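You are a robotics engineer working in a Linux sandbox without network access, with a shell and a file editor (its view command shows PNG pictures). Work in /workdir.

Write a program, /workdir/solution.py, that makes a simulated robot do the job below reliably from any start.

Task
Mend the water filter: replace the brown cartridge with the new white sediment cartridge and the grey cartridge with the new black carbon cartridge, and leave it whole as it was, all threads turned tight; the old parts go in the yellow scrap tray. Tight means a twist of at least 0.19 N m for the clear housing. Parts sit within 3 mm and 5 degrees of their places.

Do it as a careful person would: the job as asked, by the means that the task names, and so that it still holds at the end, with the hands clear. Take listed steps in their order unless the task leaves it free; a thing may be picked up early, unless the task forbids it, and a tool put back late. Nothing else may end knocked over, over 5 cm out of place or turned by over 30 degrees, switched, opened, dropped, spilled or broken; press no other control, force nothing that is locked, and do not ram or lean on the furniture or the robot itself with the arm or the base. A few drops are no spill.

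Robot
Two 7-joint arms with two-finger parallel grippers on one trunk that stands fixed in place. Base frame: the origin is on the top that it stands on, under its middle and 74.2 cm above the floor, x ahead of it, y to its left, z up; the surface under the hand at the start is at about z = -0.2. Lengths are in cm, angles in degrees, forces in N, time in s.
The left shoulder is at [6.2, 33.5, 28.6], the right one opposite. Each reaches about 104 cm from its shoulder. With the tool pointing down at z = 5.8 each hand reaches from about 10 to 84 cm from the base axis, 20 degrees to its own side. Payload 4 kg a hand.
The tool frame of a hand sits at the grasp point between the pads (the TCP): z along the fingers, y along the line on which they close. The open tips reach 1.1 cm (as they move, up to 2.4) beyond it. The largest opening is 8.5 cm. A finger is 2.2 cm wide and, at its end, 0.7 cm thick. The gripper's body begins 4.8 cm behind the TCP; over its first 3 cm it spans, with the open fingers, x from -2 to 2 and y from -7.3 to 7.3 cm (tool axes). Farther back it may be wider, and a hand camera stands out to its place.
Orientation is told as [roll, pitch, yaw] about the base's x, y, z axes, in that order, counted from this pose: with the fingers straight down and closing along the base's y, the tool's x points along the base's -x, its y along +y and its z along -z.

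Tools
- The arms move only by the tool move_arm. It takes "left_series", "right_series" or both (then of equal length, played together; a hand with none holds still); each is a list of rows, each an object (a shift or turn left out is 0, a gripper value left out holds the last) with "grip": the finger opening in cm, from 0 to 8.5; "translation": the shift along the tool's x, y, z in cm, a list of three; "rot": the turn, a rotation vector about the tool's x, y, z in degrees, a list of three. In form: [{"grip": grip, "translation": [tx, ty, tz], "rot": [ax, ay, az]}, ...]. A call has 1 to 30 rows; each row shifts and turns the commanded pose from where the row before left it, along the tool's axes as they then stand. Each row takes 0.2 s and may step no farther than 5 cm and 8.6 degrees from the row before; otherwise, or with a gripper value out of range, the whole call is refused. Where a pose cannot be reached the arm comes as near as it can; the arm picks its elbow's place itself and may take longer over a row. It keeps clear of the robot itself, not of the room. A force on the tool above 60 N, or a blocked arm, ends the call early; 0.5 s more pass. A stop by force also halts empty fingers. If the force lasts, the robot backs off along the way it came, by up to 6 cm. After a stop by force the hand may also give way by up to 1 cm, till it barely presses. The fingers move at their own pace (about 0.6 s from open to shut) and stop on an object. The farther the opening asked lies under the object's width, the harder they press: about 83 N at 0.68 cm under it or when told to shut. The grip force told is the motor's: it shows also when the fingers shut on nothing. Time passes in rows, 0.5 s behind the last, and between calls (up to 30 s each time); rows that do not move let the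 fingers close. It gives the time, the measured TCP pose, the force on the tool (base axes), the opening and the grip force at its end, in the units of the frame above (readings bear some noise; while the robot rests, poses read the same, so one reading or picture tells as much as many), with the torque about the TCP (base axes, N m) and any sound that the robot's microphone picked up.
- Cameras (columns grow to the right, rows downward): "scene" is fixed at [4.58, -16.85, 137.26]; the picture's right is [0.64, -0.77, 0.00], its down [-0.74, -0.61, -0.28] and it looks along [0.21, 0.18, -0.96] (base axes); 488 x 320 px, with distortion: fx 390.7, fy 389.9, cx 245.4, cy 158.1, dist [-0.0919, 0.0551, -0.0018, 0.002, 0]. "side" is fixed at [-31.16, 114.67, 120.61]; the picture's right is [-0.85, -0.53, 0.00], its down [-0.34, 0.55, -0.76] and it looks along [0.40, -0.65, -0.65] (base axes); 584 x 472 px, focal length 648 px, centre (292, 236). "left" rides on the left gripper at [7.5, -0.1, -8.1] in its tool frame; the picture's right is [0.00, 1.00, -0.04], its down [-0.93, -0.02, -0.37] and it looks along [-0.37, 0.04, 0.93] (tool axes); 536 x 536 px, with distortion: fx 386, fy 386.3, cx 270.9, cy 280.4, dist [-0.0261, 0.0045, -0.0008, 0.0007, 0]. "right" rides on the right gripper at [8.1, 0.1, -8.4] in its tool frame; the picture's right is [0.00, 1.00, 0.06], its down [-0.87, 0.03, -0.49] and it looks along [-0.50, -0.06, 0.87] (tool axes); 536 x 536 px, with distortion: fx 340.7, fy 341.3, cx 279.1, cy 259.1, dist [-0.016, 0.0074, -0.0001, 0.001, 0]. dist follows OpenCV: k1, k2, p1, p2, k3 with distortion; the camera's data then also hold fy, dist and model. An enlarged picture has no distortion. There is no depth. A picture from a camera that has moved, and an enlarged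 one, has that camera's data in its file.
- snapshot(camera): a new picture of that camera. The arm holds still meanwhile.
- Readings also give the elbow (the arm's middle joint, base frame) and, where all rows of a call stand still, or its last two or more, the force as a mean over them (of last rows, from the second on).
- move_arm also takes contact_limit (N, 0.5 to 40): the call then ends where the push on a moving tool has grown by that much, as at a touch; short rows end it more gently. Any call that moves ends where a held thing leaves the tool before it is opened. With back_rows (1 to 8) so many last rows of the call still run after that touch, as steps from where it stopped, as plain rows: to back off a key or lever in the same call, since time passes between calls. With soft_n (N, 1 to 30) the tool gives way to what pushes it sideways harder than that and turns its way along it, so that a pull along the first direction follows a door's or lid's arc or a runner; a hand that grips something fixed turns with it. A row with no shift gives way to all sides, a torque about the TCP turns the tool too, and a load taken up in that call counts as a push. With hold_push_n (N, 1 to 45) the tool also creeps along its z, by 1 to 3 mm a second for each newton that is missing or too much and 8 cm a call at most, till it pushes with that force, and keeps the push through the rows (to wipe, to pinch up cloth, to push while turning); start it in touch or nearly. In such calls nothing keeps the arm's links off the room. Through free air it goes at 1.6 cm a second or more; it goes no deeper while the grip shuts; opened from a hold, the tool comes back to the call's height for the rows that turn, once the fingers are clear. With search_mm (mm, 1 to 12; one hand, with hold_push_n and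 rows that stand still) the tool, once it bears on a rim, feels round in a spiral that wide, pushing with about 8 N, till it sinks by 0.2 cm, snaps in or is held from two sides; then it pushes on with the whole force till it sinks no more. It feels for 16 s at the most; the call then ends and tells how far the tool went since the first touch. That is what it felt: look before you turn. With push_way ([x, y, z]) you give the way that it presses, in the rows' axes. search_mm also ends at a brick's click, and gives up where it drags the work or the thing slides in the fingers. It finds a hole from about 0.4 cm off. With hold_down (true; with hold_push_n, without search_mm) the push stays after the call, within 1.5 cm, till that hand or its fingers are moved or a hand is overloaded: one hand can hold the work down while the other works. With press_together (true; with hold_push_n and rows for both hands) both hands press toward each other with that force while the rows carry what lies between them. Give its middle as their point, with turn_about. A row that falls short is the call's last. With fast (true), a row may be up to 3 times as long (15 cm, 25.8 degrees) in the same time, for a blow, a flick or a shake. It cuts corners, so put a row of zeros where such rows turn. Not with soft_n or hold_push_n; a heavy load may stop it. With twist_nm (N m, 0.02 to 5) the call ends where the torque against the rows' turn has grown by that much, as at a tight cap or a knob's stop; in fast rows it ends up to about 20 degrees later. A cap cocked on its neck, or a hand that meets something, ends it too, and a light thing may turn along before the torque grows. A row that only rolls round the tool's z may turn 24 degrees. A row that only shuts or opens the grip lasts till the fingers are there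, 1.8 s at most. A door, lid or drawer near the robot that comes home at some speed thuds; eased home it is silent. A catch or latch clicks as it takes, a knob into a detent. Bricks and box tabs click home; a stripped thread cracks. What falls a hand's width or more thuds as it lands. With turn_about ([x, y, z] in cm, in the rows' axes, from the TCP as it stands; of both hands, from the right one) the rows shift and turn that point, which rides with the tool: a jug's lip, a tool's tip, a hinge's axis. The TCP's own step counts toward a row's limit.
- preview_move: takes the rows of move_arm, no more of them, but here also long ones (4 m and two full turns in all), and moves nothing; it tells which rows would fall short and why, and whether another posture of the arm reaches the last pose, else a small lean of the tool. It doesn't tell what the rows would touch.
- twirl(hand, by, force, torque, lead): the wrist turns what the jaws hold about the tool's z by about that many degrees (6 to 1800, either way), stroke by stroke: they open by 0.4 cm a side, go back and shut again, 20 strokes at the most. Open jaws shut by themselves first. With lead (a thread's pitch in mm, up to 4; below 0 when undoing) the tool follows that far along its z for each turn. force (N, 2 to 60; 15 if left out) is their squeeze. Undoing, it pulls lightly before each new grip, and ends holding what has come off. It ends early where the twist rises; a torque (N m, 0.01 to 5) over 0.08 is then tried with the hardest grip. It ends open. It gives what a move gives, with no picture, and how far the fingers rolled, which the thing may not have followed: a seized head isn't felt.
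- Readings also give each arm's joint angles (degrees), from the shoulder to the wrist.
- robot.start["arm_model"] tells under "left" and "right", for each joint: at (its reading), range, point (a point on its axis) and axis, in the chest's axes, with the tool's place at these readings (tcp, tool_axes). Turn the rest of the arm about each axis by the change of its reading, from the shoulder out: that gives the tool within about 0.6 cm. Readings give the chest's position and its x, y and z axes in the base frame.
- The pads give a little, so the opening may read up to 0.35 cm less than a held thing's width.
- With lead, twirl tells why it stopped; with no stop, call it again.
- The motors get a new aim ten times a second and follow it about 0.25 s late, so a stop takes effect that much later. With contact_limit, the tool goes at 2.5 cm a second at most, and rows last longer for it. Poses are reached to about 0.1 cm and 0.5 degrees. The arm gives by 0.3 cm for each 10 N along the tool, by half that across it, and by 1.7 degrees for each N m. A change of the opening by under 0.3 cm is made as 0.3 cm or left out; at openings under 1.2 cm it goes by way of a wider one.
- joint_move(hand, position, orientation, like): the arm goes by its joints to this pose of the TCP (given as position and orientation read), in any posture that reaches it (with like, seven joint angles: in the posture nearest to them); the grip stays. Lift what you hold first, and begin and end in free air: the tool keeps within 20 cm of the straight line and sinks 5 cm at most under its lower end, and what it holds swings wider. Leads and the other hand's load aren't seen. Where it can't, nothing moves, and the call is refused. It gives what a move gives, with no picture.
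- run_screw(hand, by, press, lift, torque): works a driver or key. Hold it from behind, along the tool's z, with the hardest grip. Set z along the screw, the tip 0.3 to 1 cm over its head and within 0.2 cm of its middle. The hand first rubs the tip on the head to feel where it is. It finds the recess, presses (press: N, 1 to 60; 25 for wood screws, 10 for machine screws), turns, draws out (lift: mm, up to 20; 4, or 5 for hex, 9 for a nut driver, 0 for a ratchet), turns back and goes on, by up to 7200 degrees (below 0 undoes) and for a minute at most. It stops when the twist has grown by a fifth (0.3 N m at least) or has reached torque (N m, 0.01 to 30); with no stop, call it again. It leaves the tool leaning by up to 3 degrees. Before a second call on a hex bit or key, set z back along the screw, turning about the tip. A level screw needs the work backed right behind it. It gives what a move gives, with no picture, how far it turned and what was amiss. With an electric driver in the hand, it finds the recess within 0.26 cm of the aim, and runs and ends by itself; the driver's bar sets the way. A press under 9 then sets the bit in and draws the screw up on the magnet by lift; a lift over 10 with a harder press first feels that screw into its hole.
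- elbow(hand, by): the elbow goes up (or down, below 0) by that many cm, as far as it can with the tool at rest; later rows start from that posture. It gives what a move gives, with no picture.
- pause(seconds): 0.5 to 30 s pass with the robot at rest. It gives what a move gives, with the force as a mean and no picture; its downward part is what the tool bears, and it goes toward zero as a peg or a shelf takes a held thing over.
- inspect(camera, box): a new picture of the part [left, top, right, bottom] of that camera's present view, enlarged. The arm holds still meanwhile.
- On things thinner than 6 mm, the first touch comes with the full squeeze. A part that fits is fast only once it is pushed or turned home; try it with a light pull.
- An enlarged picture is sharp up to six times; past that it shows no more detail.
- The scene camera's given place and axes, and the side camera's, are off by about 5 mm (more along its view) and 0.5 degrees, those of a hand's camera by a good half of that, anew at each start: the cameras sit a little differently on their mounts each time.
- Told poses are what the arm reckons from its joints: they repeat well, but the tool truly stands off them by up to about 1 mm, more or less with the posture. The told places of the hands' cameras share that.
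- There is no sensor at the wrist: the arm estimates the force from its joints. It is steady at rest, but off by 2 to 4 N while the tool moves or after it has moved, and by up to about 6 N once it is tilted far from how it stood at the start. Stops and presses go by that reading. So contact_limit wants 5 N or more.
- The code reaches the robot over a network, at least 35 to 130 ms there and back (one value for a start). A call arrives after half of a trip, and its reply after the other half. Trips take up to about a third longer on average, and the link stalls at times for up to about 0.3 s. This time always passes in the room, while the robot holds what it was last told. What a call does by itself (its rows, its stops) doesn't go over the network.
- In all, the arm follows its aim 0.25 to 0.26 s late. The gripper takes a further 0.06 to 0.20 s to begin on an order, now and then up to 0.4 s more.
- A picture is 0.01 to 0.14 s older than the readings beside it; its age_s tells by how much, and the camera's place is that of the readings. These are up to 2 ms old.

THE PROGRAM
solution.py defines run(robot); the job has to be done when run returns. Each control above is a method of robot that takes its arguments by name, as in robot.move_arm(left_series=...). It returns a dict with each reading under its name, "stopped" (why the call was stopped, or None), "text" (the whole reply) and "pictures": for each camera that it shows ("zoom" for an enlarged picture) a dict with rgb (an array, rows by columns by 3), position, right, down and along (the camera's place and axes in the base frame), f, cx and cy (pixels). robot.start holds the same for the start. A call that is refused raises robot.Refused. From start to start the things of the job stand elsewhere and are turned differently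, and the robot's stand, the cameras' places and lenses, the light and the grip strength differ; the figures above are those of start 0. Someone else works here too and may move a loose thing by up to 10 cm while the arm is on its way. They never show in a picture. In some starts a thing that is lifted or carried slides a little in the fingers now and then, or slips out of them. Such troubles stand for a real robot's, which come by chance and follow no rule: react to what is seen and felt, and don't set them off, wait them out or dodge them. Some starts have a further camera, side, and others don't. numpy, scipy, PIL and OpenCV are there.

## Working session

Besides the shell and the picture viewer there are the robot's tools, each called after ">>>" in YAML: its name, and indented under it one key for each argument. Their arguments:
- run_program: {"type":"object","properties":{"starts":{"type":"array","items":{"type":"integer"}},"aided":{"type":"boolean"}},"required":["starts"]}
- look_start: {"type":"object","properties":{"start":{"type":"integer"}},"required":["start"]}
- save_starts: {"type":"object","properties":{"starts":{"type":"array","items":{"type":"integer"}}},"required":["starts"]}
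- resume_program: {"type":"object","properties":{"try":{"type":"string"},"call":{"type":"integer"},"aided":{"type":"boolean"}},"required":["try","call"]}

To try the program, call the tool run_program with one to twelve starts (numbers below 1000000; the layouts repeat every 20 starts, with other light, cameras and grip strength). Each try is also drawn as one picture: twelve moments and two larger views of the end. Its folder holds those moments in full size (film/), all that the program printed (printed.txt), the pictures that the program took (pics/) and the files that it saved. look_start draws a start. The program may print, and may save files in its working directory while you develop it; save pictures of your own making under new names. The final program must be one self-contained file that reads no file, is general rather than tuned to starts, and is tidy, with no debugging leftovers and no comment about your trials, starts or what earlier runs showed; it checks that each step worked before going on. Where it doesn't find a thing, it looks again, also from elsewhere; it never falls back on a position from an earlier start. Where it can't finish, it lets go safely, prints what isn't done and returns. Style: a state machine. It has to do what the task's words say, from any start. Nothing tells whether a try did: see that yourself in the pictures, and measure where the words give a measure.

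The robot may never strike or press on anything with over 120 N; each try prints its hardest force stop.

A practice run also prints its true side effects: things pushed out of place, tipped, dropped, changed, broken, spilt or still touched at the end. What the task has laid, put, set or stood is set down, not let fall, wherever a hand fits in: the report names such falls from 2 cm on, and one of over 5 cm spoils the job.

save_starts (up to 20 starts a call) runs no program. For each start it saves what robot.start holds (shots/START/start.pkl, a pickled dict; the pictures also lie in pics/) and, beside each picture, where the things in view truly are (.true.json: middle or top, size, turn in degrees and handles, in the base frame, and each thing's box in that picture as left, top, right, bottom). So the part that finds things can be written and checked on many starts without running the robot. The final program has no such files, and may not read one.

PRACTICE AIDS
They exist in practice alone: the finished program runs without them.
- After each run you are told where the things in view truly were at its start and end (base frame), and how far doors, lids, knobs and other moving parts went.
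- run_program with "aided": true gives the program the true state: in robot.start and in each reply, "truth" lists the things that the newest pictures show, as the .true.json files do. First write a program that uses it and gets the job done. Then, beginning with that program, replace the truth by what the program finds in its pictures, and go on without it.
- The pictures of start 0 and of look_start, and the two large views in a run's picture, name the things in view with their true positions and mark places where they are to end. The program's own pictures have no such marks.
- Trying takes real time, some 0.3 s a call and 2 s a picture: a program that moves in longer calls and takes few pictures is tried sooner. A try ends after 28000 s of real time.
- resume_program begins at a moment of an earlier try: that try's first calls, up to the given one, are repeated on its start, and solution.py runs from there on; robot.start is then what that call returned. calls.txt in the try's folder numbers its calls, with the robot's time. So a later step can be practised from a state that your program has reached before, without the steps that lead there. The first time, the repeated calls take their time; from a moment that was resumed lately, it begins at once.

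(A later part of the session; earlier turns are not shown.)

```bash
cd /workdir && cat src/h_job.py
```

```text
# ---------------------------------------------------------------- the job

class State(Enum):
    SURVEY = auto()
    DECIDE = auto()
    RELOCATE = auto()
    FIND = auto()
    STAND = auto()
    FREE = auto()
    UNSCREW = auto()
    UNCAP = auto()
    SCRAP = auto()
    FIT = auto()
    PRESS = auto()
    TIGHTEN = auto()
    CHECK = auto()
    RECOVER = auto()
    GIVE_UP = auto()
    FINISH = auto()
    DONE = auto()


class Job:
    """The state machine. Each step works on one part and hands back to DECIDE, which picks the next."""

    TRIES_PER_STEP = 8

    def __init__(self, robot):
        link = Link(robot)
        self.bench = Bench()
        self.arms = [Arm(link, "left"), Arm(link, "right")]
        self.pilot = Pilot(self.bench, self.arms)
        self.eyes = Eyes(link, self.bench, self.pilot)
        self.fitter = None          # the arm that turns the housings while the other holds the filter
        self.brace_room = None      # the room that the holding arm needs
        self.stroke = None          # the angle by which the wrist turns a housing in one go
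        self.part = None
        self.checked = False
        self.moved_apart = set()
        self.tries = Counter()

    def run(self):
        state = State.SURVEY
        while state is not State.DONE:
            state = self.step(state)

    def step(self, state):
        if state not in (State.DECIDE, State.GIVE_UP):
            self.tries[state, self.part] += 1
            if self.tries[state, self.part] > self.TRIES_PER_STEP * (3 if state in (State.RECOVER, State.STAND, State.FIND) else 1):
                return State.GIVE_UP
            self.pilot.variety = 4.0 * min(self.tries[state, self.part] - 1, 4)
        try:
            return getattr(self, state.name.lower())() or State.DECIDE
        except (Setback, ValueError) as setback:
            print(f"{state.name}: {setback}")
            return State.RECOVER

    # States

    def survey(self):
        self.eyes.survey()
        self.share_out_work()

    def open_steps(self):
        """What is still to do, in order, as pairs of a state and its part."""
        seats, seated = self.bench.seats, Place.SEATED
        steps = [(State.FIND, part) for part in self.bench.parts if part.place is Place.LOST]
        steps += [(State.STAND, part) for part in self.bench.parts if part.place is Place.LOOSE and part.shape.axis[2] < 0.9]
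        steps += [(State.UNSCREW, seat.housing) for seat in seats
                  if seat.housing.place is seated and (seat.crooked or not seat.new.place is seat.cap.place is seated)]
        steps += [(State.UNCAP, seat.cap) for seat in seats if seat.cap.place is seated and seat.new.place is not seated]
        for seat in seats:
            steps += [(State.SCRAP, seat.old)] * (seat.old.place is not Place.SCRAPPED)
            steps += [(State.FIT, seat.new)] * (seat.new.place is not seated)
        for seat in seats:
            steps += [(State.FIT, seat.cap)] * (seat.cap.place is not seated)
            steps += [(State.PRESS, seat.cap)] * (not seat.snapped)
        for seat in seats:
            steps += [(State.FIT, seat.housing)] * (seat.housing.place is not seated)
            steps += [(State.TIGHTEN, seat.housing)] * (not seat.tight)
        return steps

    def decide(self):
        if self.fitter is None:
            return State.SURVEY
        steps = self.open_steps()
        self.checked = self.checked and not steps
        state, self.part = steps[0] if steps else (State.FINISH if self.checked else State.CHECK, None)
        if self.bench.in_doubt:
            state = State.RELOCATE
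        braced = state in (State.UNSCREW, State.TIGHTEN) or (state is State.FIT and self.part.kind is HOUSING)
        if self.pilot.holder and not braced:
            self.pilot.make_room(self.pilot.holder)
        return state

    def relocate(self):
        self.eyes.relocate()

    def find(self):
        self.eyes.search(self.part)

    def stand(self):
        """Stand a part upright where the fitting arm can take it from above."""
        leans = (0, 45, -45, 35, -35, 25, -25, 60, -60, 90, -90, 120, -120)
        grasp = self.pilot.best_grasp(self.part, self.arms, leans, self.parking(self.part))
        if grasp is None:
            return State.FREE
        self.take(self.part, grasp)
        self.park(grasp.arm)
        return State.DECIDE

    def free(self):
        """Make room round a part that no hand can get at: move its neighbour, or nudge it into the open."""
        bench, part = self.bench, self.part
        if part is part.seat.old and bench.in_tray(part):
            part.place = Place.SCRAPPED
            return State.DECIDE
        for other in sorted(bench.parts, key=lambda other: other.shape.distance(part.shape.core).min()):
            near = other.shape.distance(part.shape.core).min() < 3 + other.shape.height
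            if other is not part and other.place is Place.LOOSE and near and (part, other) not in self.moved_apart:
                self.moved_apart.add((part, other))
                self.part = other
                return State.STAND
        grasp, way = self.pilot.best_poke(part, (0, 20, 40, -20)), self.pilot.way_out(part)
        arm = grasp.arm
        self.reach_for(part, replace(grasp, pose=grasp.pose.shifted(-0.5 * way)))
        down = (-UP @ arm.pose.axes).tolist()
        slides = part.shape.upright or abs(way @ part.shape.axis) > 0.9
        arm.press(TOUCH, push_way=down)
        arm.move(arm.pose.shifted(way * (6 if slides else 3)), 0.2, hold_push_n=TOUCH, push_way=down)
        part.place = Place.LOST
        self.pilot.rise(arm)
        return State.DECIDE

    def unscrew(self):
        arm, housing = self.fitter, self.part
        self.take(housing, self.start_of_stroke(housing, -1))
        for turned in np.arange(self.stroke, 2 * THREAD_TURN, self.stroke):
            if arm.roll(-self.stroke, 12, THREAD_PITCH, twist_nm=1.6):
                raise Setback("the housing does not turn")
            if turned > THREAD_TURN + 100:
                start = arm.pose
                if not arm.feel(start.raised(1.2), 0.1):
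                    break
                arm.move(start)
            self.change_grip(arm, self.stroke)
        else:
            raise Setback("the housing does not come off its thread")
        housing.place, housing.seat.turned = Place.HELD, 0.0
        housing.seat.tight = housing.seat.crooked = False
        arm.load.centre[2] -= THREAD_PITCH * THREAD_TURN / 360
        self.park(arm)

    def uncap(self):
        """Pull a cap off; if the fingers keep slipping on it, push it off by pulling at the cartridge under it."""
        pilot, cap, seat = self.pilot, self.part, self.part.seat
        part = seat.old if seat.pulls % 3 == 2 else cap
        holder, _ = pilot.best_holder(part)
        self.hold_filter(holder, part, CAP_FORCE)
        arm = pilot.other(holder)
        _, grasp = pilot.best_pull(arm, part, holder.body)
        if grasp is None:
            raise Setback("the hand cannot get at the cap")
        self.take(part, grasp)
        seat.pulls += 1
        start = arm.pose
        if not arm.pull():
            raise Setback("the cap does not come off")
        if part is cap:
            cap.place = Place.HELD
            self.park(arm)
        else:
            cap.place = Place.LOST
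            arm.feel(start, 0.1)
            self.let_go(arm, Place.SEATED)

    def scrap(self):
        part = self.part
        grasp = self.pilot.best_grasp(part, self.arms, (0, 20, -20, 40, -40), self.pilot.tray_spots(part))
        if grasp is None:
            part.place = Place.LOOSE
            return State.STAND
        arm = grasp.arm
        self.take(part, grasp)
        if arm.feel(arm.pose.raised(2), 0.25):
            raise Setback(f"the {part.kind.name} is stuck")
        part.place = Place.HELD
        for _ in range(3):
            self.lift(arm)
            planned, pose = self.bench.tray.centre, self.placement(arm, self.pilot.tray_spots(part))
            self.eyes.track_tray(self.eyes.approach(arm, self.pilot.aloft(arm, pose)))
            if level_distance(planned, self.bench.tray.centre) < 2:
                break
        self.set_down(arm, self.placement(arm, self.pilot.tray_spots(part)), Place.SCRAPPED)
        return State.DECIDE

    def fit(self):
        """Put a new cartridge, a cap or a housing on its seat."""
        part = self.part
        arms = [self.fitter] if part.kind is HOUSING else self.arms
        grasp = self.pilot.best_grasp(part, arms, (0,), self.seat_spot(part), part.seat.parts)
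        if grasp is None and self.pilot.holder:
            self.pilot.release()
            return State.FIT
        if grasp is None:
            return State.STAND
        arm = grasp.arm
        self.take(part, grasp)
        self.lift(arm)
        arm.link.snapped = False
        self.lower_onto_seat(arm, part)
        if part.kind is HOUSING:
            arm.press(8, 4, search_mm=4)
            part.place = Place.SEATED
            return State.TIGHTEN
        if part.kind is CAP:
            arm.press(15)
            part.seat.snapped = arm.link.snapped
        self.let_go(arm, Place.SEATED)
        return State.DECIDE

    def press(self):
        """Press on a cap with the shut fingers, harder and harder, until it is heard to snap onto its post."""
        cap, grasp = self.part, self.pilot.best_poke(self.part, (0,))
        arm = grasp.arm
        arm.link.snapped = False
        self.reach_for(cap, grasp)
        for _ in range(24):
            if arm.link.snapped or arm.push > CAP_FORCE + 6 or arm.move(arm.pose.raised(-0.3), 0.16):
                break
        cap.seat.snapped = arm.link.snapped or arm.push > CAP_FORCE + 6
        self.pilot.rise(arm)

    def tighten(self):
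        """Screw a housing down until it twice running withstands the twist; an early stop means a crossed thread."""
        arm, housing, seat = self.fitter, self.part, self.part.seat
        if arm.part is not housing:
            self.take(housing, self.start_of_stroke(housing, 1))
        for _ in range(int(1.8 * THREAD_TURN / self.stroke)):
            start, rolled, stopped = arm.pose, 0, False
            while rolled < self.stroke - 8:
                stopped_before, rolled_before = stopped, rolled
                stopped = arm.roll(self.stroke - rolled, 1 if stopped else 2, THREAD_PITCH, twist_nm=TIGHT_TWIST)
                rolled = angle_between(start.axes[:, 0], arm.pose.axes[:, 0]) if stopped else self.stroke
                seat.turned += rolled - rolled_before
                if stopped and "torque" not in stopped:
                    raise Setback("the hand was stopped while turning the housing")
                if stopped and stopped_before and rolled < rolled_before + 5:
                    seat.crooked = seat.turned < THREAD_TURN / 2
                    seat.tight = not seat.crooked
                    self.let_go(arm, Place.SEATED)
                    return
            self.change_grip(arm, -rolled)
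        if not arm.feel(arm.pose.raised(1.2), 0.1):
            housing.place = Place.HELD
        raise Setback("the housing does not get tight")

    def check(self):
        self.eyes.check_result()
        self.checked = True

    def recover(self):
        """Get the hands empty and up, whatever went wrong."""
        for arm in self.arms:
            if arm.part and arm.part.place is Place.SEATED:
                self.let_go(arm, Place.SEATED)
            elif arm.part:
                self.park(arm)
            elif arm is not self.pilot.holder:
                self.pilot.rise(arm)

    def give_up(self):
        for arm in sorted(self.arms, key=lambda arm: arm is self.pilot.holder):
            try:
                if arm.part:
                    arm.feel(arm.pose.raised(self.bench.table - 1 - arm.held.centre[2] + arm.held.rise))
                    self.let_go(arm, Place.LOOSE)
                self.pilot.rest(arm)
            except Setback as setback:
                print(f"GIVE_UP: {setback}")
        steps = [f"{state.name.lower()} the {part.kind.name}" for state, part in self.open_steps()]
        print("Not done: " + (", ".join(steps) or "the last check"))
        return State.DONE

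    def finish(self):
        for arm in self.arms:
            self.pilot.rest(arm)
        print("The filter has its new cartridges and is closed tight; the old ones are in the tray.")
        return State.DONE

    # Handling

    def share_out_work(self):
        """Choose which arm turns the housings and which one holds the filter down."""
        pilot = self.pilot
        pilot.release()
        holder, pose = pilot.best_holder(self.bench.seats[0].housing)
        self.fitter, self.brace_room = pilot.other(holder), pilot.brace_room(holder, pose)

    def parking(self, part):
        holder = self.pilot.holder
        if holder:
            return self.pilot.parking_spots(self.pilot.other(holder), part, holder.body)
        return self.pilot.parking_spots(self.fitter, part, self.brace_room)

    def seat_spot(self, part):
        return [self.bench.home(part).foot], [0.0]

    def placement(self, arm, spots, without=()):
        feet, costs = spots
        cost, pose = self.pilot.best_placement(arm, arm.load, feet, costs, without) if len(feet) else (BLOCKED, None)
        if cost >= BLOCKED and self.pilot.holder:
            self.pilot.release()
            return self.placement(arm, spots, without)
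        if cost >= BLOCKED:
            raise Setback(f"there is no room to put the {arm.part.kind.name} down")
        return pose

    def hold_filter(self, arm, part, force):
        """Press the loose filter onto the board with one hand, for the other to work on a part."""
        pilot = self.pilot
        if pilot.holder is arm and arm.push > force / 2:
            return
        pilot.make_room(arm)
        self.eyes.track_filter(self.eyes.look_at(self.bench.deck.position + UP * 5, 2, [arm]))
        _, pose = pilot.best_brace(arm, part)
        if pose is None:
            self.share_out_work()
            raise Setback("there is no room to hold the filter down")
        arm.grip(0)
        pilot.travel(arm, pilot.aloft(arm, pose))
        if arm.feel(pose.raised(1.2)):
            raise Setback("the holding hand touched something over the deck")
        arm.press(force, int(force / 2.7), push_way=(-UP @ pose.axes).tolist(), soft_n=2, hold_down=True)
        if np.linalg.norm(arm.pose.position - pose.position) > 1.5 or arm.push < force / 2:
            raise Setback("the holding hand does not bear on the deck")
        pilot.holder = arm

    def start_of_stroke(self, housing, way):
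        self.hold_filter(self.pilot.other(self.fitter), housing, BRACE_FORCE)
        cost, middle, self.stroke = self.pilot.stroke(self.fitter, housing.seat, self.pilot.holder.body)
        if cost >= BLOCKED:
            self.share_out_work()
            raise Setback("there is no room to turn the housing")
        return Grasp(self.fitter, middle.turned(turn(UP, way * self.stroke / 2), middle.position), open_width(housing.shape))

    def reach_for(self, part, grasp):
        """Go to a part, see where exactly it is by now, and bring the fingers down to it."""
        arm, pose, planned = grasp.arm, grasp.pose, part.shape
        self.pilot.make_room(arm)
        arm.grip(grasp.opening)
        clear = max(planned.centre[2] + planned.rise + 4.5 - pose.position[2], 3)
        views = self.eyes.approach(arm, pose.raised(clear), grasp.splay)
        if part.place is Place.SEATED:
            self.eyes.track_filter(views)
        else:
            self.eyes.track(part, views)
        shift = part.shape.centre - planned.centre
        if np.linalg.norm(shift) > 1.5 or angle_between(planned.axis, part.shape.axis) > 12:
            raise Setback(f"the {part.kind.name} has moved")
        swivel = 0 if planned.upright else bearing(part.shape.axis) - bearing(planned.axis)
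        pose = pose.turned(turn(UP, swivel), planned.centre).shifted(shift)
        arm.glide(pose.raised(clear - 0.7))
        if arm.feel(pose) and arm.pose.position[2] > pose.position[2] + 0.5:
            raise Setback(f"the fingers touched something on their way to the {part.kind.name}")

    def take(self, part, grasp):
        self.reach_for(part, grasp)
        self.close_fingers(grasp.arm, part)
        if part.place is not Place.SEATED:
            part.place = Place.HELD

    def close_fingers(self, arm, part):
        width = 2 * part.shape.radius
        arm.grip(width - SQUEEZE)
        if not arm.squeezing or abs(arm.opening - width) > 0.55:
            arm.grip(open_width(part.shape))
            if part.place is not Place.SEATED:
                part.place = Place.LOST
            raise Setback(f"the fingers did not get the {part.kind.name}")
        arm.part, arm.load = part, in_hand(part, arm.pose)

    def open_fingers(self, arm, place):
        part = arm.give_up_part(place)
        if place is Place.SEATED:
            part.shape = self.bench.home(part)
        arm.grip(2 * part.shape.radius + 1.5)
        return part

    def let_go(self, arm, place):
        self.open_fingers(arm, place)
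        self.pilot.rise(arm)

    def change_grip(self, arm, degrees):
        """Let go of a housing, turn the wrist back and take hold again."""
        housing = self.open_fingers(arm, Place.SEATED)
        arm.roll(degrees, 12)
        pose = arm.pose
        arm.glide(Pose(at_height(housing.shape.centre, pose.position[2]), tool_axes(bearing(-pose.axes[:, 0]))))
        self.close_fingers(arm, housing)

    def lift(self, arm):
        """Raise the held part over everything and see how it sits in the fingers."""
        self.pilot.rise(arm)
        self.eyes.view(arm)

    def park(self, arm):
        self.lift(arm)
        self.set_down(arm, self.placement(arm, self.parking(arm.part)), Place.LOOSE)

    def set_down(self, arm, pose, place):
        """Carry the held part to where this pose would put it, and lower it until it stands."""
        bench, target = self.bench, arm.load.out_of(pose)
        if level_distance(arm.pose.position, pose.position) > 0.3 or angle_between(arm.pose.axes[:, 0], pose.axes[:, 0]) > 3:
            self.pilot.travel(arm, self.pilot.aloft(arm, pose))
        self.eyes.view(arm)
        pose = aligned(arm.pose, arm.load, target)
        if not (arm.feel(pose.raised(1.3)) or arm.feel(pose.raised(-2), 0.15)):
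            raise Setback("the part found nothing to stand on")
        if self.height_over(arm, target, 1.0) > 1.0:
            bench.spots = bench.spots[np.linalg.norm((bench.spots - target.centre)[:, :2], axis=1) > 6]
            raise Setback("something is in the way of setting the part down")
        self.let_go(arm, place)

    def height_over(self, arm, target, expected):
        """How far the held part is over its target; if that is more than expected, it may have slid."""
        if arm.held.centre[2] - target.centre[2] > expected:
            self.eyes.view(arm)
        return arm.held.centre[2] - target.centre[2]

    def lower_onto_seat(self, arm, part):
        bench = self.bench
        if part.kind is HOUSING:
            tallest, rest, pose = CAP.seat_level + CAP.height, 1.5, self.start_of_stroke(part, 1).pose
        else:
            tallest, rest, pose = POST_HEIGHT, 0.7, self.placement(arm, self.seat_spot(part), part.seat.parts)
        entry = (tallest - part.kind.seat_level) * bench.scale
        self.eyes.track_filter(self.eyes.approach(arm, self.pilot.aloft(arm, pose)))
        home = bench.home(part)
        pose = aligned(arm.pose, arm.load, home)
        arm.glide(pose.raised(entry + 3))
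        for _ in range(3):
            for height, step in ((entry + 0.8, 0.5), (entry - 0.8, 0.15), (min(1.6, entry - 0.9), 0.5), (-1.2, 0.15)):
                if arm.pose.position[2] > pose.position[2] + height and arm.feel(pose.raised(height), step):
                    break
            if self.height_over(arm, home, rest) < rest:
                return
            arm.press(8, search_mm=4)
            pose = pose.shifted(at_height(arm.pose.position - pose.position, 0))
        raise Setback(f"the {part.kind.name} does not go down onto its seat")


def aligned(pose, load, target):
    """The pose nearest to a given one that puts a held part at the target."""
    held = load.out_of(pose)
    tilt = Rotation.from_rotvec(np.cross(held.axis, target.axis)).as_matrix()
    return pose.turned(tilt, held.centre).shifted(target.centre - held.centre)


def run(robot):
    Job(robot).run()
```

```bash
cd /workdir && cat src/a_head.py src/d_arm.py
```

```text
"""Mend the water filter: swap both cartridges, scrap the old ones and close the filter again.

Lengths are in cm, angles in degrees and forces in N, in the base frame unless said otherwise.
"""
from collections import Counter
from copy import copy
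from dataclasses import dataclass, replace
from enum import Enum, auto
from itertools import combinations, product

import cv2
import numpy as np
from scipy.optimize import least_squares
from scipy.spatial.distance import cdist
from scipy.spatial.transform import Rotation


@dataclass(frozen=True)
class Kind:
    """A kind of part, with its size at scale 1."""
    name: str
    colour: str
    radius: float
    height: float
    rims: tuple         # its circular edges, as shares of its height and of its radius
    seat_level: float   # height of its foot over the deck when it is in place
    bite: float         # how far the fingertips go down its sides
    reversible: bool    # whether either end may be up


HOUSING = Kind("clear housing", "any", 2.65, 11.7, ((0, 1), (0.11, 1.03), (0.115, 0.9), (1, 0.99)), 0.0, 3.8, False)
CAP = Kind("blue end cap", "blue", 1.46, 1.9, ((0, 1), (0, 0.42), (1, 0.91)), 8.8, 1.55, False)
BROWN = Kind("brown cartridge", "brown", 1.72, 8.8, ((0, 1), (0, 0.41), (1, 1), (1, 0.41)), 0.0, 4.8, True)
GREY = replace(BROWN, name="grey cartridge", colour="any")
WHITE = replace(BROWN, name="white sediment cartridge", colour="white")
BLACK = replace(BROWN, name="black carbon cartridge", colour="black")

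# The filter's design at scale 1; its true scale is measured from the spacing of its seats.
SEAT_SPACING = 10.2
BASE_SIZE = np.array([22.4, 10.2, 3.7])
POST_RADIUS, POST_HEIGHT = 0.6, 10.1
RING_RADIUS, RING_HEIGHT = 2.25, 0.95
SPOUT_CENTRE, SPOUT_SIZE = np.array([12.3, 2.8, 3.9]), np.array([5.8, 1.0, 7.8])
THREAD_PITCH, THREAD_TURN = 0.3, 720.0

TRAY_SIDE, TRAY_HEIGHT, TRAY_FLOOR = 13.6, 2.5, 0.4
LEAFLET_WIDTH, LEAFLET_HEIGHT, LEAFLET_LEAN, LEAFLET_DEPTH = 42.0, 26.5, 13.5, 20.5
BOARD_THICKNESS = 1.0
MAST_FOOT = np.array([-2.0, 0.0, 0.0])

SHOULDER_TORQUE = 3700.0    # N cm
ARM_WEIGHTS = np.array([19.4, 19.3, 11.5])      # lumped at the elbow, the wrist and the fingers
WIDE_OPEN = 8.5
SQUEEZE = 1.0               # how far under a part's width the fingers are told to close
CONFIRMED = 0.18            # the likeness from which on a part counts as seen where it is expected
RECOGNISED = 0.3            # and anywhere else
TOUCH = 6.0                 # the force that counts as a touch
BRACE_FORCE = 30.0          # with which one hand holds the filter down while a housing is turned
CAP_FORCE = 44.0            # the most that a cap takes to come off or to go home
TIGHT_TWIST = 0.5           # N m: well over the 0.19 asked, as the reading is coarse

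UP = np.array([0.0, 0.0, 1.0])
ACROSS = np.array([0.0, 1.0, 0.0])
FINGERS_DOWN = np.diag([-1.0, 1.0, -1.0])


class Setback(Exception):
    """A step did not work out; the state machine takes stock and tries again."""


# ---------------------------------------------------------------- geometry

def unit(v):
    return v / np.maximum(np.linalg.norm(v, axis=-1, keepdims=True), 1e-9)


def heading(degrees):
    return np.array([np.cos(np.radians(degrees)), np.sin(np.radians(degrees)), 0.0])


def bearing(v):
    return float(np.degrees(np.arctan2(v[1], v[0])))


def level_distance(a, b):
    return float(np.hypot(a[0] - b[0], a[1] - b[1]))


def at_height(point, z):
    return np.array([point[0], point[1], z])


def turn(axis, degrees):
    """The rotation about an axis by an angle, or a stack of them for an array of angles."""
    return Rotation.from_rotvec(np.multiply.outer(np.radians(degrees), axis)).as_matrix()


def tool_axes(yaw, lean=0.0):
    """Tool axes with the fingers down, then tipped by `lean` about the line that they close on."""
    return turn(UP, yaw) @ FINGERS_DOWN @ turn(ACROSS, lean)


def angle_between(a, b):
    return float(np.degrees(np.arccos(np.clip(a @ b, -1, 1))))


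@dataclass
class Pose:
    """A position and axes, or a stack of them."""
    position: np.ndarray
    axes: np.ndarray

    @staticmethod
    def stack(poses):
        return Pose(np.array([pose.position for pose in poses]), np.array([pose.axes for pose in poses]))

    def __getitem__(self, index):
        return Pose(self.position[index], self.axes[index])

    def shifted(self, shift):
        return Pose(self.position + shift, self.axes)

    def raised(self, height):
        return self.shifted(UP * height)

    def turned(self, rotation, pivot):
        return Pose(pivot + rotation @ (self.position - pivot), rotation @ self.axes)

    def carry(self, points):
        """Points given in this pose's frame, in the base frame."""
        return self.position[..., None, :] + np.asarray(points) @ np.swapaxes(self.axes, -1, -2)


@dataclass
class Balls:
    centres: np.ndarray
    radii: np.ndarray

    def distance(self, points):
        centres = self.centres.reshape(-1, 3)
        gaps = cdist(points.reshape(-1, 3), centres) - np.resize(self.radii, len(centres))
        return gaps.min(1).reshape(points.shape[:-1])


def _box_distance(excess):
    return np.linalg.norm(np.maximum(excess, 0), axis=-1) + np.minimum(excess.max(axis=-1), 0)


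@dataclass
class Box:
    centre: np.ndarray
    axes: np.ndarray
    size: np.ndarray

    def distance(self, points):
        return _box_distance(np.abs((points - self.centre) @ self.axes) - np.asarray(self.size) / 2)

    def outline(self, _eye, grown=0.0):
        """The corners, which enclose its silhouette from anywhere."""
        corners = np.array(list(product((-1, 1), repeat=3))) * (np.asarray(self.size) / 2 + grown)
        return Pose(self.centre, self.axes).carry(corners)

    def contour(self, eye):
        """Points round the silhouette of a level box seen from above, its corners left out."""
        half, eye = np.asarray(self.size) / 2, (eye - self.centre) @ self.axes
        points = []
        for x, y in ((1, 0), (0, 1), (-1, 0), (0, -1)):
            level = -1 if eye[:2] @ (x, y) > half[:2] @ np.abs((x, y)) else 1
            points += [(x - y * run, y + x * run, level) for run in np.linspace(-0.75, 0.75, 14)]
        return Pose(self.centre, self.axes).carry(points * half)


@dataclass
class Cylinder:
    centre: np.ndarray
    axis: np.ndarray
    radius: float
    height: float

    @property
    def top(self):
        return self.centre + self.axis * self.height / 2

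    @property
    def foot(self):
        return self.centre - self.axis * self.height / 2

    @property
    def upright(self):
        return abs(self.axis[2]) > 0.9

    @property
    def rise(self):
        """How far it reaches above, and below, its centre."""
        return abs(self.axis[2]) * self.height / 2 + np.hypot(*self.axis[:2]) * self.radius

    @property
    def core(self):
        """Three points on the axis, about which balls of its radius fill it."""
        span = max(self.height / 2 - self.radius, 0)
        return self.centre[..., None, :] + self.axis[..., None, :] * np.array([[-span], [0], [span]])

    def distance(self, points):
        offset = points - self.centre
        along = offset @ self.axis
        across = np.linalg.norm(offset - along[..., None] * self.axis, axis=-1)
        return _box_distance(np.stack([across - self.radius, np.abs(along) - self.height / 2], -1))

    def out_of(self, pose):
        """This cylinder, given in a pose's frame, in the base frame."""
        return replace(self, centre=pose.position + pose.axes @ self.centre, axis=pose.axes @ self.axis)

    def into(self, pose):
        return replace(self, centre=(self.centre - pose.position) @ pose.axes, axis=self.axis @ pose.axes)

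    def outline(self, eye, grown=0.0, count=12):
        """Points round the silhouette seen from `eye`: foot arc, side, top arc, side.

        Centre and axis may be stacks of many poses.
        """
        radius, half = self.radius + grown, self.height / 2 + grown
        centre, axis = self.centre[..., None, :], self.axis[..., None, :]
        rise = np.sum((eye - centre) * axis, -1, keepdims=True)
        across = eye - centre - rise * axis + 1e-6
        facing = unit(across)
        sideways = np.cross(axis, facing)
        tangent = np.arccos(np.minimum(radius / np.linalg.norm(across, axis=-1, keepdims=True), 0.999))
        run = np.linspace(-1, 1, 2 * count + 1)[1::2, None]

        def point(angle, level):
            return centre + level * axis + radius * (np.cos(angle) * facing + np.sin(angle) * sideways)

        def arc(end):
            far_side = np.pi + end * run * (np.pi - tangent)
            return point(np.where(rise * end > half, far_side, -end * run * tangent), end * half)

        return np.concatenate([arc(-1), point(tangent, run * half), arc(1), point(-tangent, -run * half)], -2)

    def circle(self, radius, count=24):
        """Points round a circle on the top face."""
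        first = unit(np.cross(self.axis, [0.6, 0.8, 0.1]))
        angle = np.linspace(0, 2 * np.pi, count, endpoint=False)[:, None]
        return self.top + radius * (np.cos(angle) * first + np.sin(angle) * np.cross(self.axis, first))


def standing(foot, radius, height):
    return Cylinder(foot + UP * height / 2, UP, radius, height)


# ---------------------------------------------------------------- the arms

class Link:
    """The robot's controls, and its newest readings."""

    def __init__(self, robot):
        self.robot = robot
        self.readings = dict(robot.start)
        self.snapped = False    # whether the last sound of a push fit was that of going home

    def call(self, control, **arguments):
        try:
            reply = getattr(self.robot, control)(**arguments)
        except self.robot.Refused as refusal:
            raise Setback(f"the robot refused a call ({refusal})") from refusal
        self.readings.update(reply)
        sounds = " ".join(line for line in reply["text"].splitlines() if line.startswith("heard"))
        if "snap" in sounds or "pop" in sounds:
            self.snapped = sounds.rfind("snap") > sounds.rfind("pop")
        return reply

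    def picture(self, camera):
        return self.call("snapshot", camera=camera)["pictures"][camera]


def hand_balls(opening):
    """Rows of (x, y, z, radius) that enclose a hand with a little to spare, in the tool frame."""
    tip, gap = fingertip(opening), opening / 2
    half = [(x, gap + 0.35, tip - back, 0.65) for x in (-0.55, 0.55) for back in (0.6, 1.6)]
    half += [(0, gap + 0.9, tip - 2.9, 1.4), (0, gap + 1.6, tip - 4.5, 1.9),
             (0, 5.3, -6.2, 2.3), (0, 2.2, -6.4, 2.3), (5.5, 2.5, -17, 3.6)]
    middle = [(0, 0, -9.5, 4.4), (0, 0, -14, 4.9), (0, 0, -19, 5.2), (0, 0, -25, 5.6),
              (8, 0, -8.5, 3.3), (5, 0, -11, 3.0)]
    return np.array(half + [(x, -y, z, radius) for x, y, z, radius in half] + middle)


class Arm:
    """One arm: its geometry with the elbow up, its moves, and the part that it holds."""

    def __init__(self, link, side):
        self.link, self.side = link, side
        self.sign = 1 if side == "left" else -1
        model = link.readings["arm_model"][side]
        points = np.array([*model["point"], model["tcp"]]) + link.readings["chest position"]
        self.shoulder = at_height(points[0], points[1][2])
        self.lengths = np.linalg.norm(np.diff(points[1::2], axis=0), axis=1)
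        self.limits = np.array(model["range"]) + np.outer([5, 5, 5, 1.5, 5, 3, 8], [1, -1])
        self.limits[3, 0], self.limits[5, 0] = 25, 12
        self.mount = np.zeros(6)
        self.part = None
        self.load = None

    def reading(self, name):
        return np.array(self.link.readings[f"{self.side}_{name}"], float)

    @property
    def pose(self):
        axes = Rotation.from_euler("xyz", self.reading("orientation"), degrees=True).as_matrix()
        return Pose(self.reading("position"), axes @ FINGERS_DOWN)

    @property
    def joints(self):
        return self.reading("joint angles")

    @property
    def opening(self):
        return float(self.reading("width"))

    @property
    def squeezing(self):
        return self.reading("grip_force") > 6

    @property
    def push(self):
        """The force with which the hand bears down."""
        return self.reading("contact_force")[2]

    @property
    def held(self):
        """The held part's shape in the base frame."""
        return self.load.out_of(self.pose)

    def solve(self, pose, splay=0.0):
        """The joint angles that reach a pose with the elbow up, or out to one side by a turn of the upper arm."""
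        upper, fore, hand = self.lengths
        x, y, z = np.moveaxis(pose.position - hand * pose.axes[..., 2] - self.shoulder, -1, 0)
        bend = np.arccos(np.clip((x * x + y * y + z * z - upper ** 2 - fore ** 2) / (2 * upper * fore), -1, 1))
        ahead, aside, _ = np.multiply.outer(heading(splay), fore * np.sin(bend))
        reach = np.sqrt(np.maximum(x * x + y * y - aside ** 2, 0))
        swing = np.degrees(np.arctan2(y, x) - np.arctan2(aside, reach))
        pitch = np.degrees(np.arctan2(reach, z) - np.arctan2(ahead, upper + fore * np.cos(bend)))
        bend = np.degrees(bend) * (reach > 0)
        forearm = turn(UP, swing) @ turn(ACROSS, pitch) @ turn(UP, splay) @ turn(ACROSS, bend)
        wrist = np.swapaxes(forearm, -1, -2) @ pose.axes
        twist = np.degrees(np.arctan2(wrist[..., 1, 2], wrist[..., 0, 2]))
        nod = np.degrees(np.arccos(np.clip(wrist[..., 2, 2], -1, 1)))
        roll = np.degrees(np.arctan2(-wrist[..., 2, 1], wrist[..., 2, 0]))
        sign = self.sign
        return np.stack([-sign * swing, pitch, np.full_like(pitch, sign * splay), bend, sign * twist, nod, sign * roll], -1)

    def reaches(self, joints):
        return np.all((joints > self.limits[:, 0]) & (joints < self.limits[:, 1]), -1)

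    def chain(self, joints):
        """The elbow, the wrist and the tool's pose at these joint angles."""
        upper, fore, hand = self.lengths
        q, sign = np.moveaxis(joints, -1, 0), self.sign
        axes = turn(UP, -sign * q[0]) @ turn(ACROSS, q[1])
        elbow = self.shoulder + upper * axes[..., 2]
        axes = axes @ turn(UP, sign * q[2]) @ turn(ACROSS, q[3])
        wrist = elbow + fore * axes[..., 2]
        axes = axes @ turn(UP, sign * q[4]) @ turn(ACROSS, q[5]) @ turn(UP, sign * q[6] + 180)
        return elbow, wrist, Pose(wrist + hand * axes[..., 2], axes)

    def strength(self, joints):
        """How hard the hand can pull upward: the shoulder's motor has to bear the arm's own weight as well."""
        elbow, wrist, pose = self.chain(joints)
        ahead = turn(UP, -self.sign * joints[..., 0])[..., :1]
        levers = ((np.stack([elbow, wrist, pose.position], -2) - self.shoulder) @ ahead)[..., 0]
        return (SHOULDER_TORQUE - levers @ ARM_WEIGHTS) / np.maximum(levers[..., 2], 1)

    def balls(self, joints, opening, load=None):
        """Balls that enclose the arm, its hand and a load at these joint angles."""
        elbow, wrist, pose = self.chain(joints)
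        local = hand_balls(opening)
        if load is not None:
            span = max(load.height / 2 - 0.8 * load.radius, 0)
            local = np.vstack([local] + [(*(load.centre + load.axis * along), 1.2 * load.radius)
                                         for along in np.linspace(-span, span, 4)])
        links = [end + (elbow - end) * share for end in (wrist, self.shoulder) for share in np.linspace(0, 1, 6)]
        return Balls(np.concatenate([pose.carry(local[:, :3]), np.stack(links, -2)], -2),
                     np.concatenate([local[:, 3], np.full(len(links), 7.0)]))

    @property
    def body(self):
        return self.balls(self.joints, self.opening)

    def act(self, control, **arguments):
        """Make a call; returns why it stopped early, if it did."""
        stopped = self.link.call(control, **arguments)["stopped"]
        if self.part and not self.squeezing:
            self.link.call("pause", seconds=0.5)
            if not self.squeezing:
                part = self.give_up_part(Place.LOST)
                raise Setback(f"the {part.kind.name} slipped out of the fingers")
        return stopped

    def give_up_part(self, place):
        """Note that the held part has left the hand."""
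        part = self.part
        part.shape, part.place = self.held, place
        self.part = self.load = None
        return part

    def play(self, rows, **options):
        for first in range(0, len(rows), 30):
            stopped = self.act("move_arm", **{f"{self.side}_series": rows[first:first + 30]}, **options)
            if stopped:
                return stopped
        return None

    def move(self, goal, step=2.0, **options):
        """Go straight to a pose in rows of that length."""
        start = self.pose
        shift = goal.position - start.position
        spin = Rotation.from_matrix(start.axes.T @ goal.axes).as_rotvec(degrees=True)
        count = int(np.ceil(max(np.linalg.norm(shift) / step, np.linalg.norm(spin) / 6, 1)))
        rows = []
        for index in range(count):
            axes = start.axes @ Rotation.from_rotvec(spin * index / count, degrees=True).as_matrix()
            rows.append({"translation": (shift @ axes / count).tolist(), "rot": (spin / count).tolist()})
        return self.play(rows, **options)

    def glide(self, goal):
        """Go straight to a pose through free air, and correct what is left."""
        for _ in range(3):
            if self.move(goal):
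                raise Setback("the hand was stopped on its way")
            probes = [(0, 0, 0), (0, 0, 8)]
            if np.linalg.norm(self.pose.carry(probes) - goal.carry(probes), axis=1).max() < 0.12:
                break

    def swing(self, start, end):
        """Go from one set of joint angles to another, in legs on which the tool keeps near a straight line."""
        poses = self.chain(np.linspace(start, end, 9))[2]
        path = poses.position
        stray = np.linalg.norm(path - np.linspace(path[0], path[-1], 9), axis=1).max()
        if stray > 10 or path[:, 2].min() < path[[0, -1], 2].min() - 2.5:
            self.swing(start, (start + end) / 2)
            self.swing((start + end) / 2, end)
            return
        angles = Rotation.from_matrix(poses.axes[-1] @ FINGERS_DOWN).as_euler("xyz", degrees=True)
        if self.act("joint_move", hand=self.side, position=path[-1].tolist(), orientation=angles.tolist(),
                    like=end.tolist()):
            raise Setback("the arm was stopped on its way")

    def feel(self, goal, step=0.5):
        """Go slowly toward a pose; returns whether something is in the way.

        The force reading is coarse, so a touch counts only once it is felt a second time.
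        """
        while self.move(goal, step, contact_limit=TOUCH):
            onward = unit(goal.position - self.pose.position) * 0.6
            if self.move(self.pose.shifted(onward), 0.1, contact_limit=TOUCH):
                return True
        return False

    def roll(self, degrees, step, lead=0.0, **options):
        """Turn about the tool's z, following a thread of that pitch."""
        count = int(np.ceil(abs(degrees) / step))
        row = {"rot": [0, 0, degrees / count], "translation": [0, 0, lead * degrees / count / 360]}
        return self.play([row] * count, **options)

    def pull(self):
        """Pull the held part up, harder and harder; returns whether it came free."""
        start = self.pose.position[2]
        for _ in range(16):
            stopped = self.move(self.pose.raised(0.3), 0.16)
            if self.pose.position[2] > start + 1.5 and self.push > -10:
                return True
            if stopped or self.push < -CAP_FORCE - 7:
                break
        for _ in range(16):
            if self.push > -TOUCH or self.move(self.pose.raised(-0.4), 0.16):
                break
        return False

    def press(self, force, rows=8, **options):
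        self.play([{}] * rows, hold_push_n=force, **options)

    def grip(self, opening):
        for _ in range(3):
            if not self.play([{"grip": float(np.clip(opening, 0, WIDE_OPEN))}]):
                break
```

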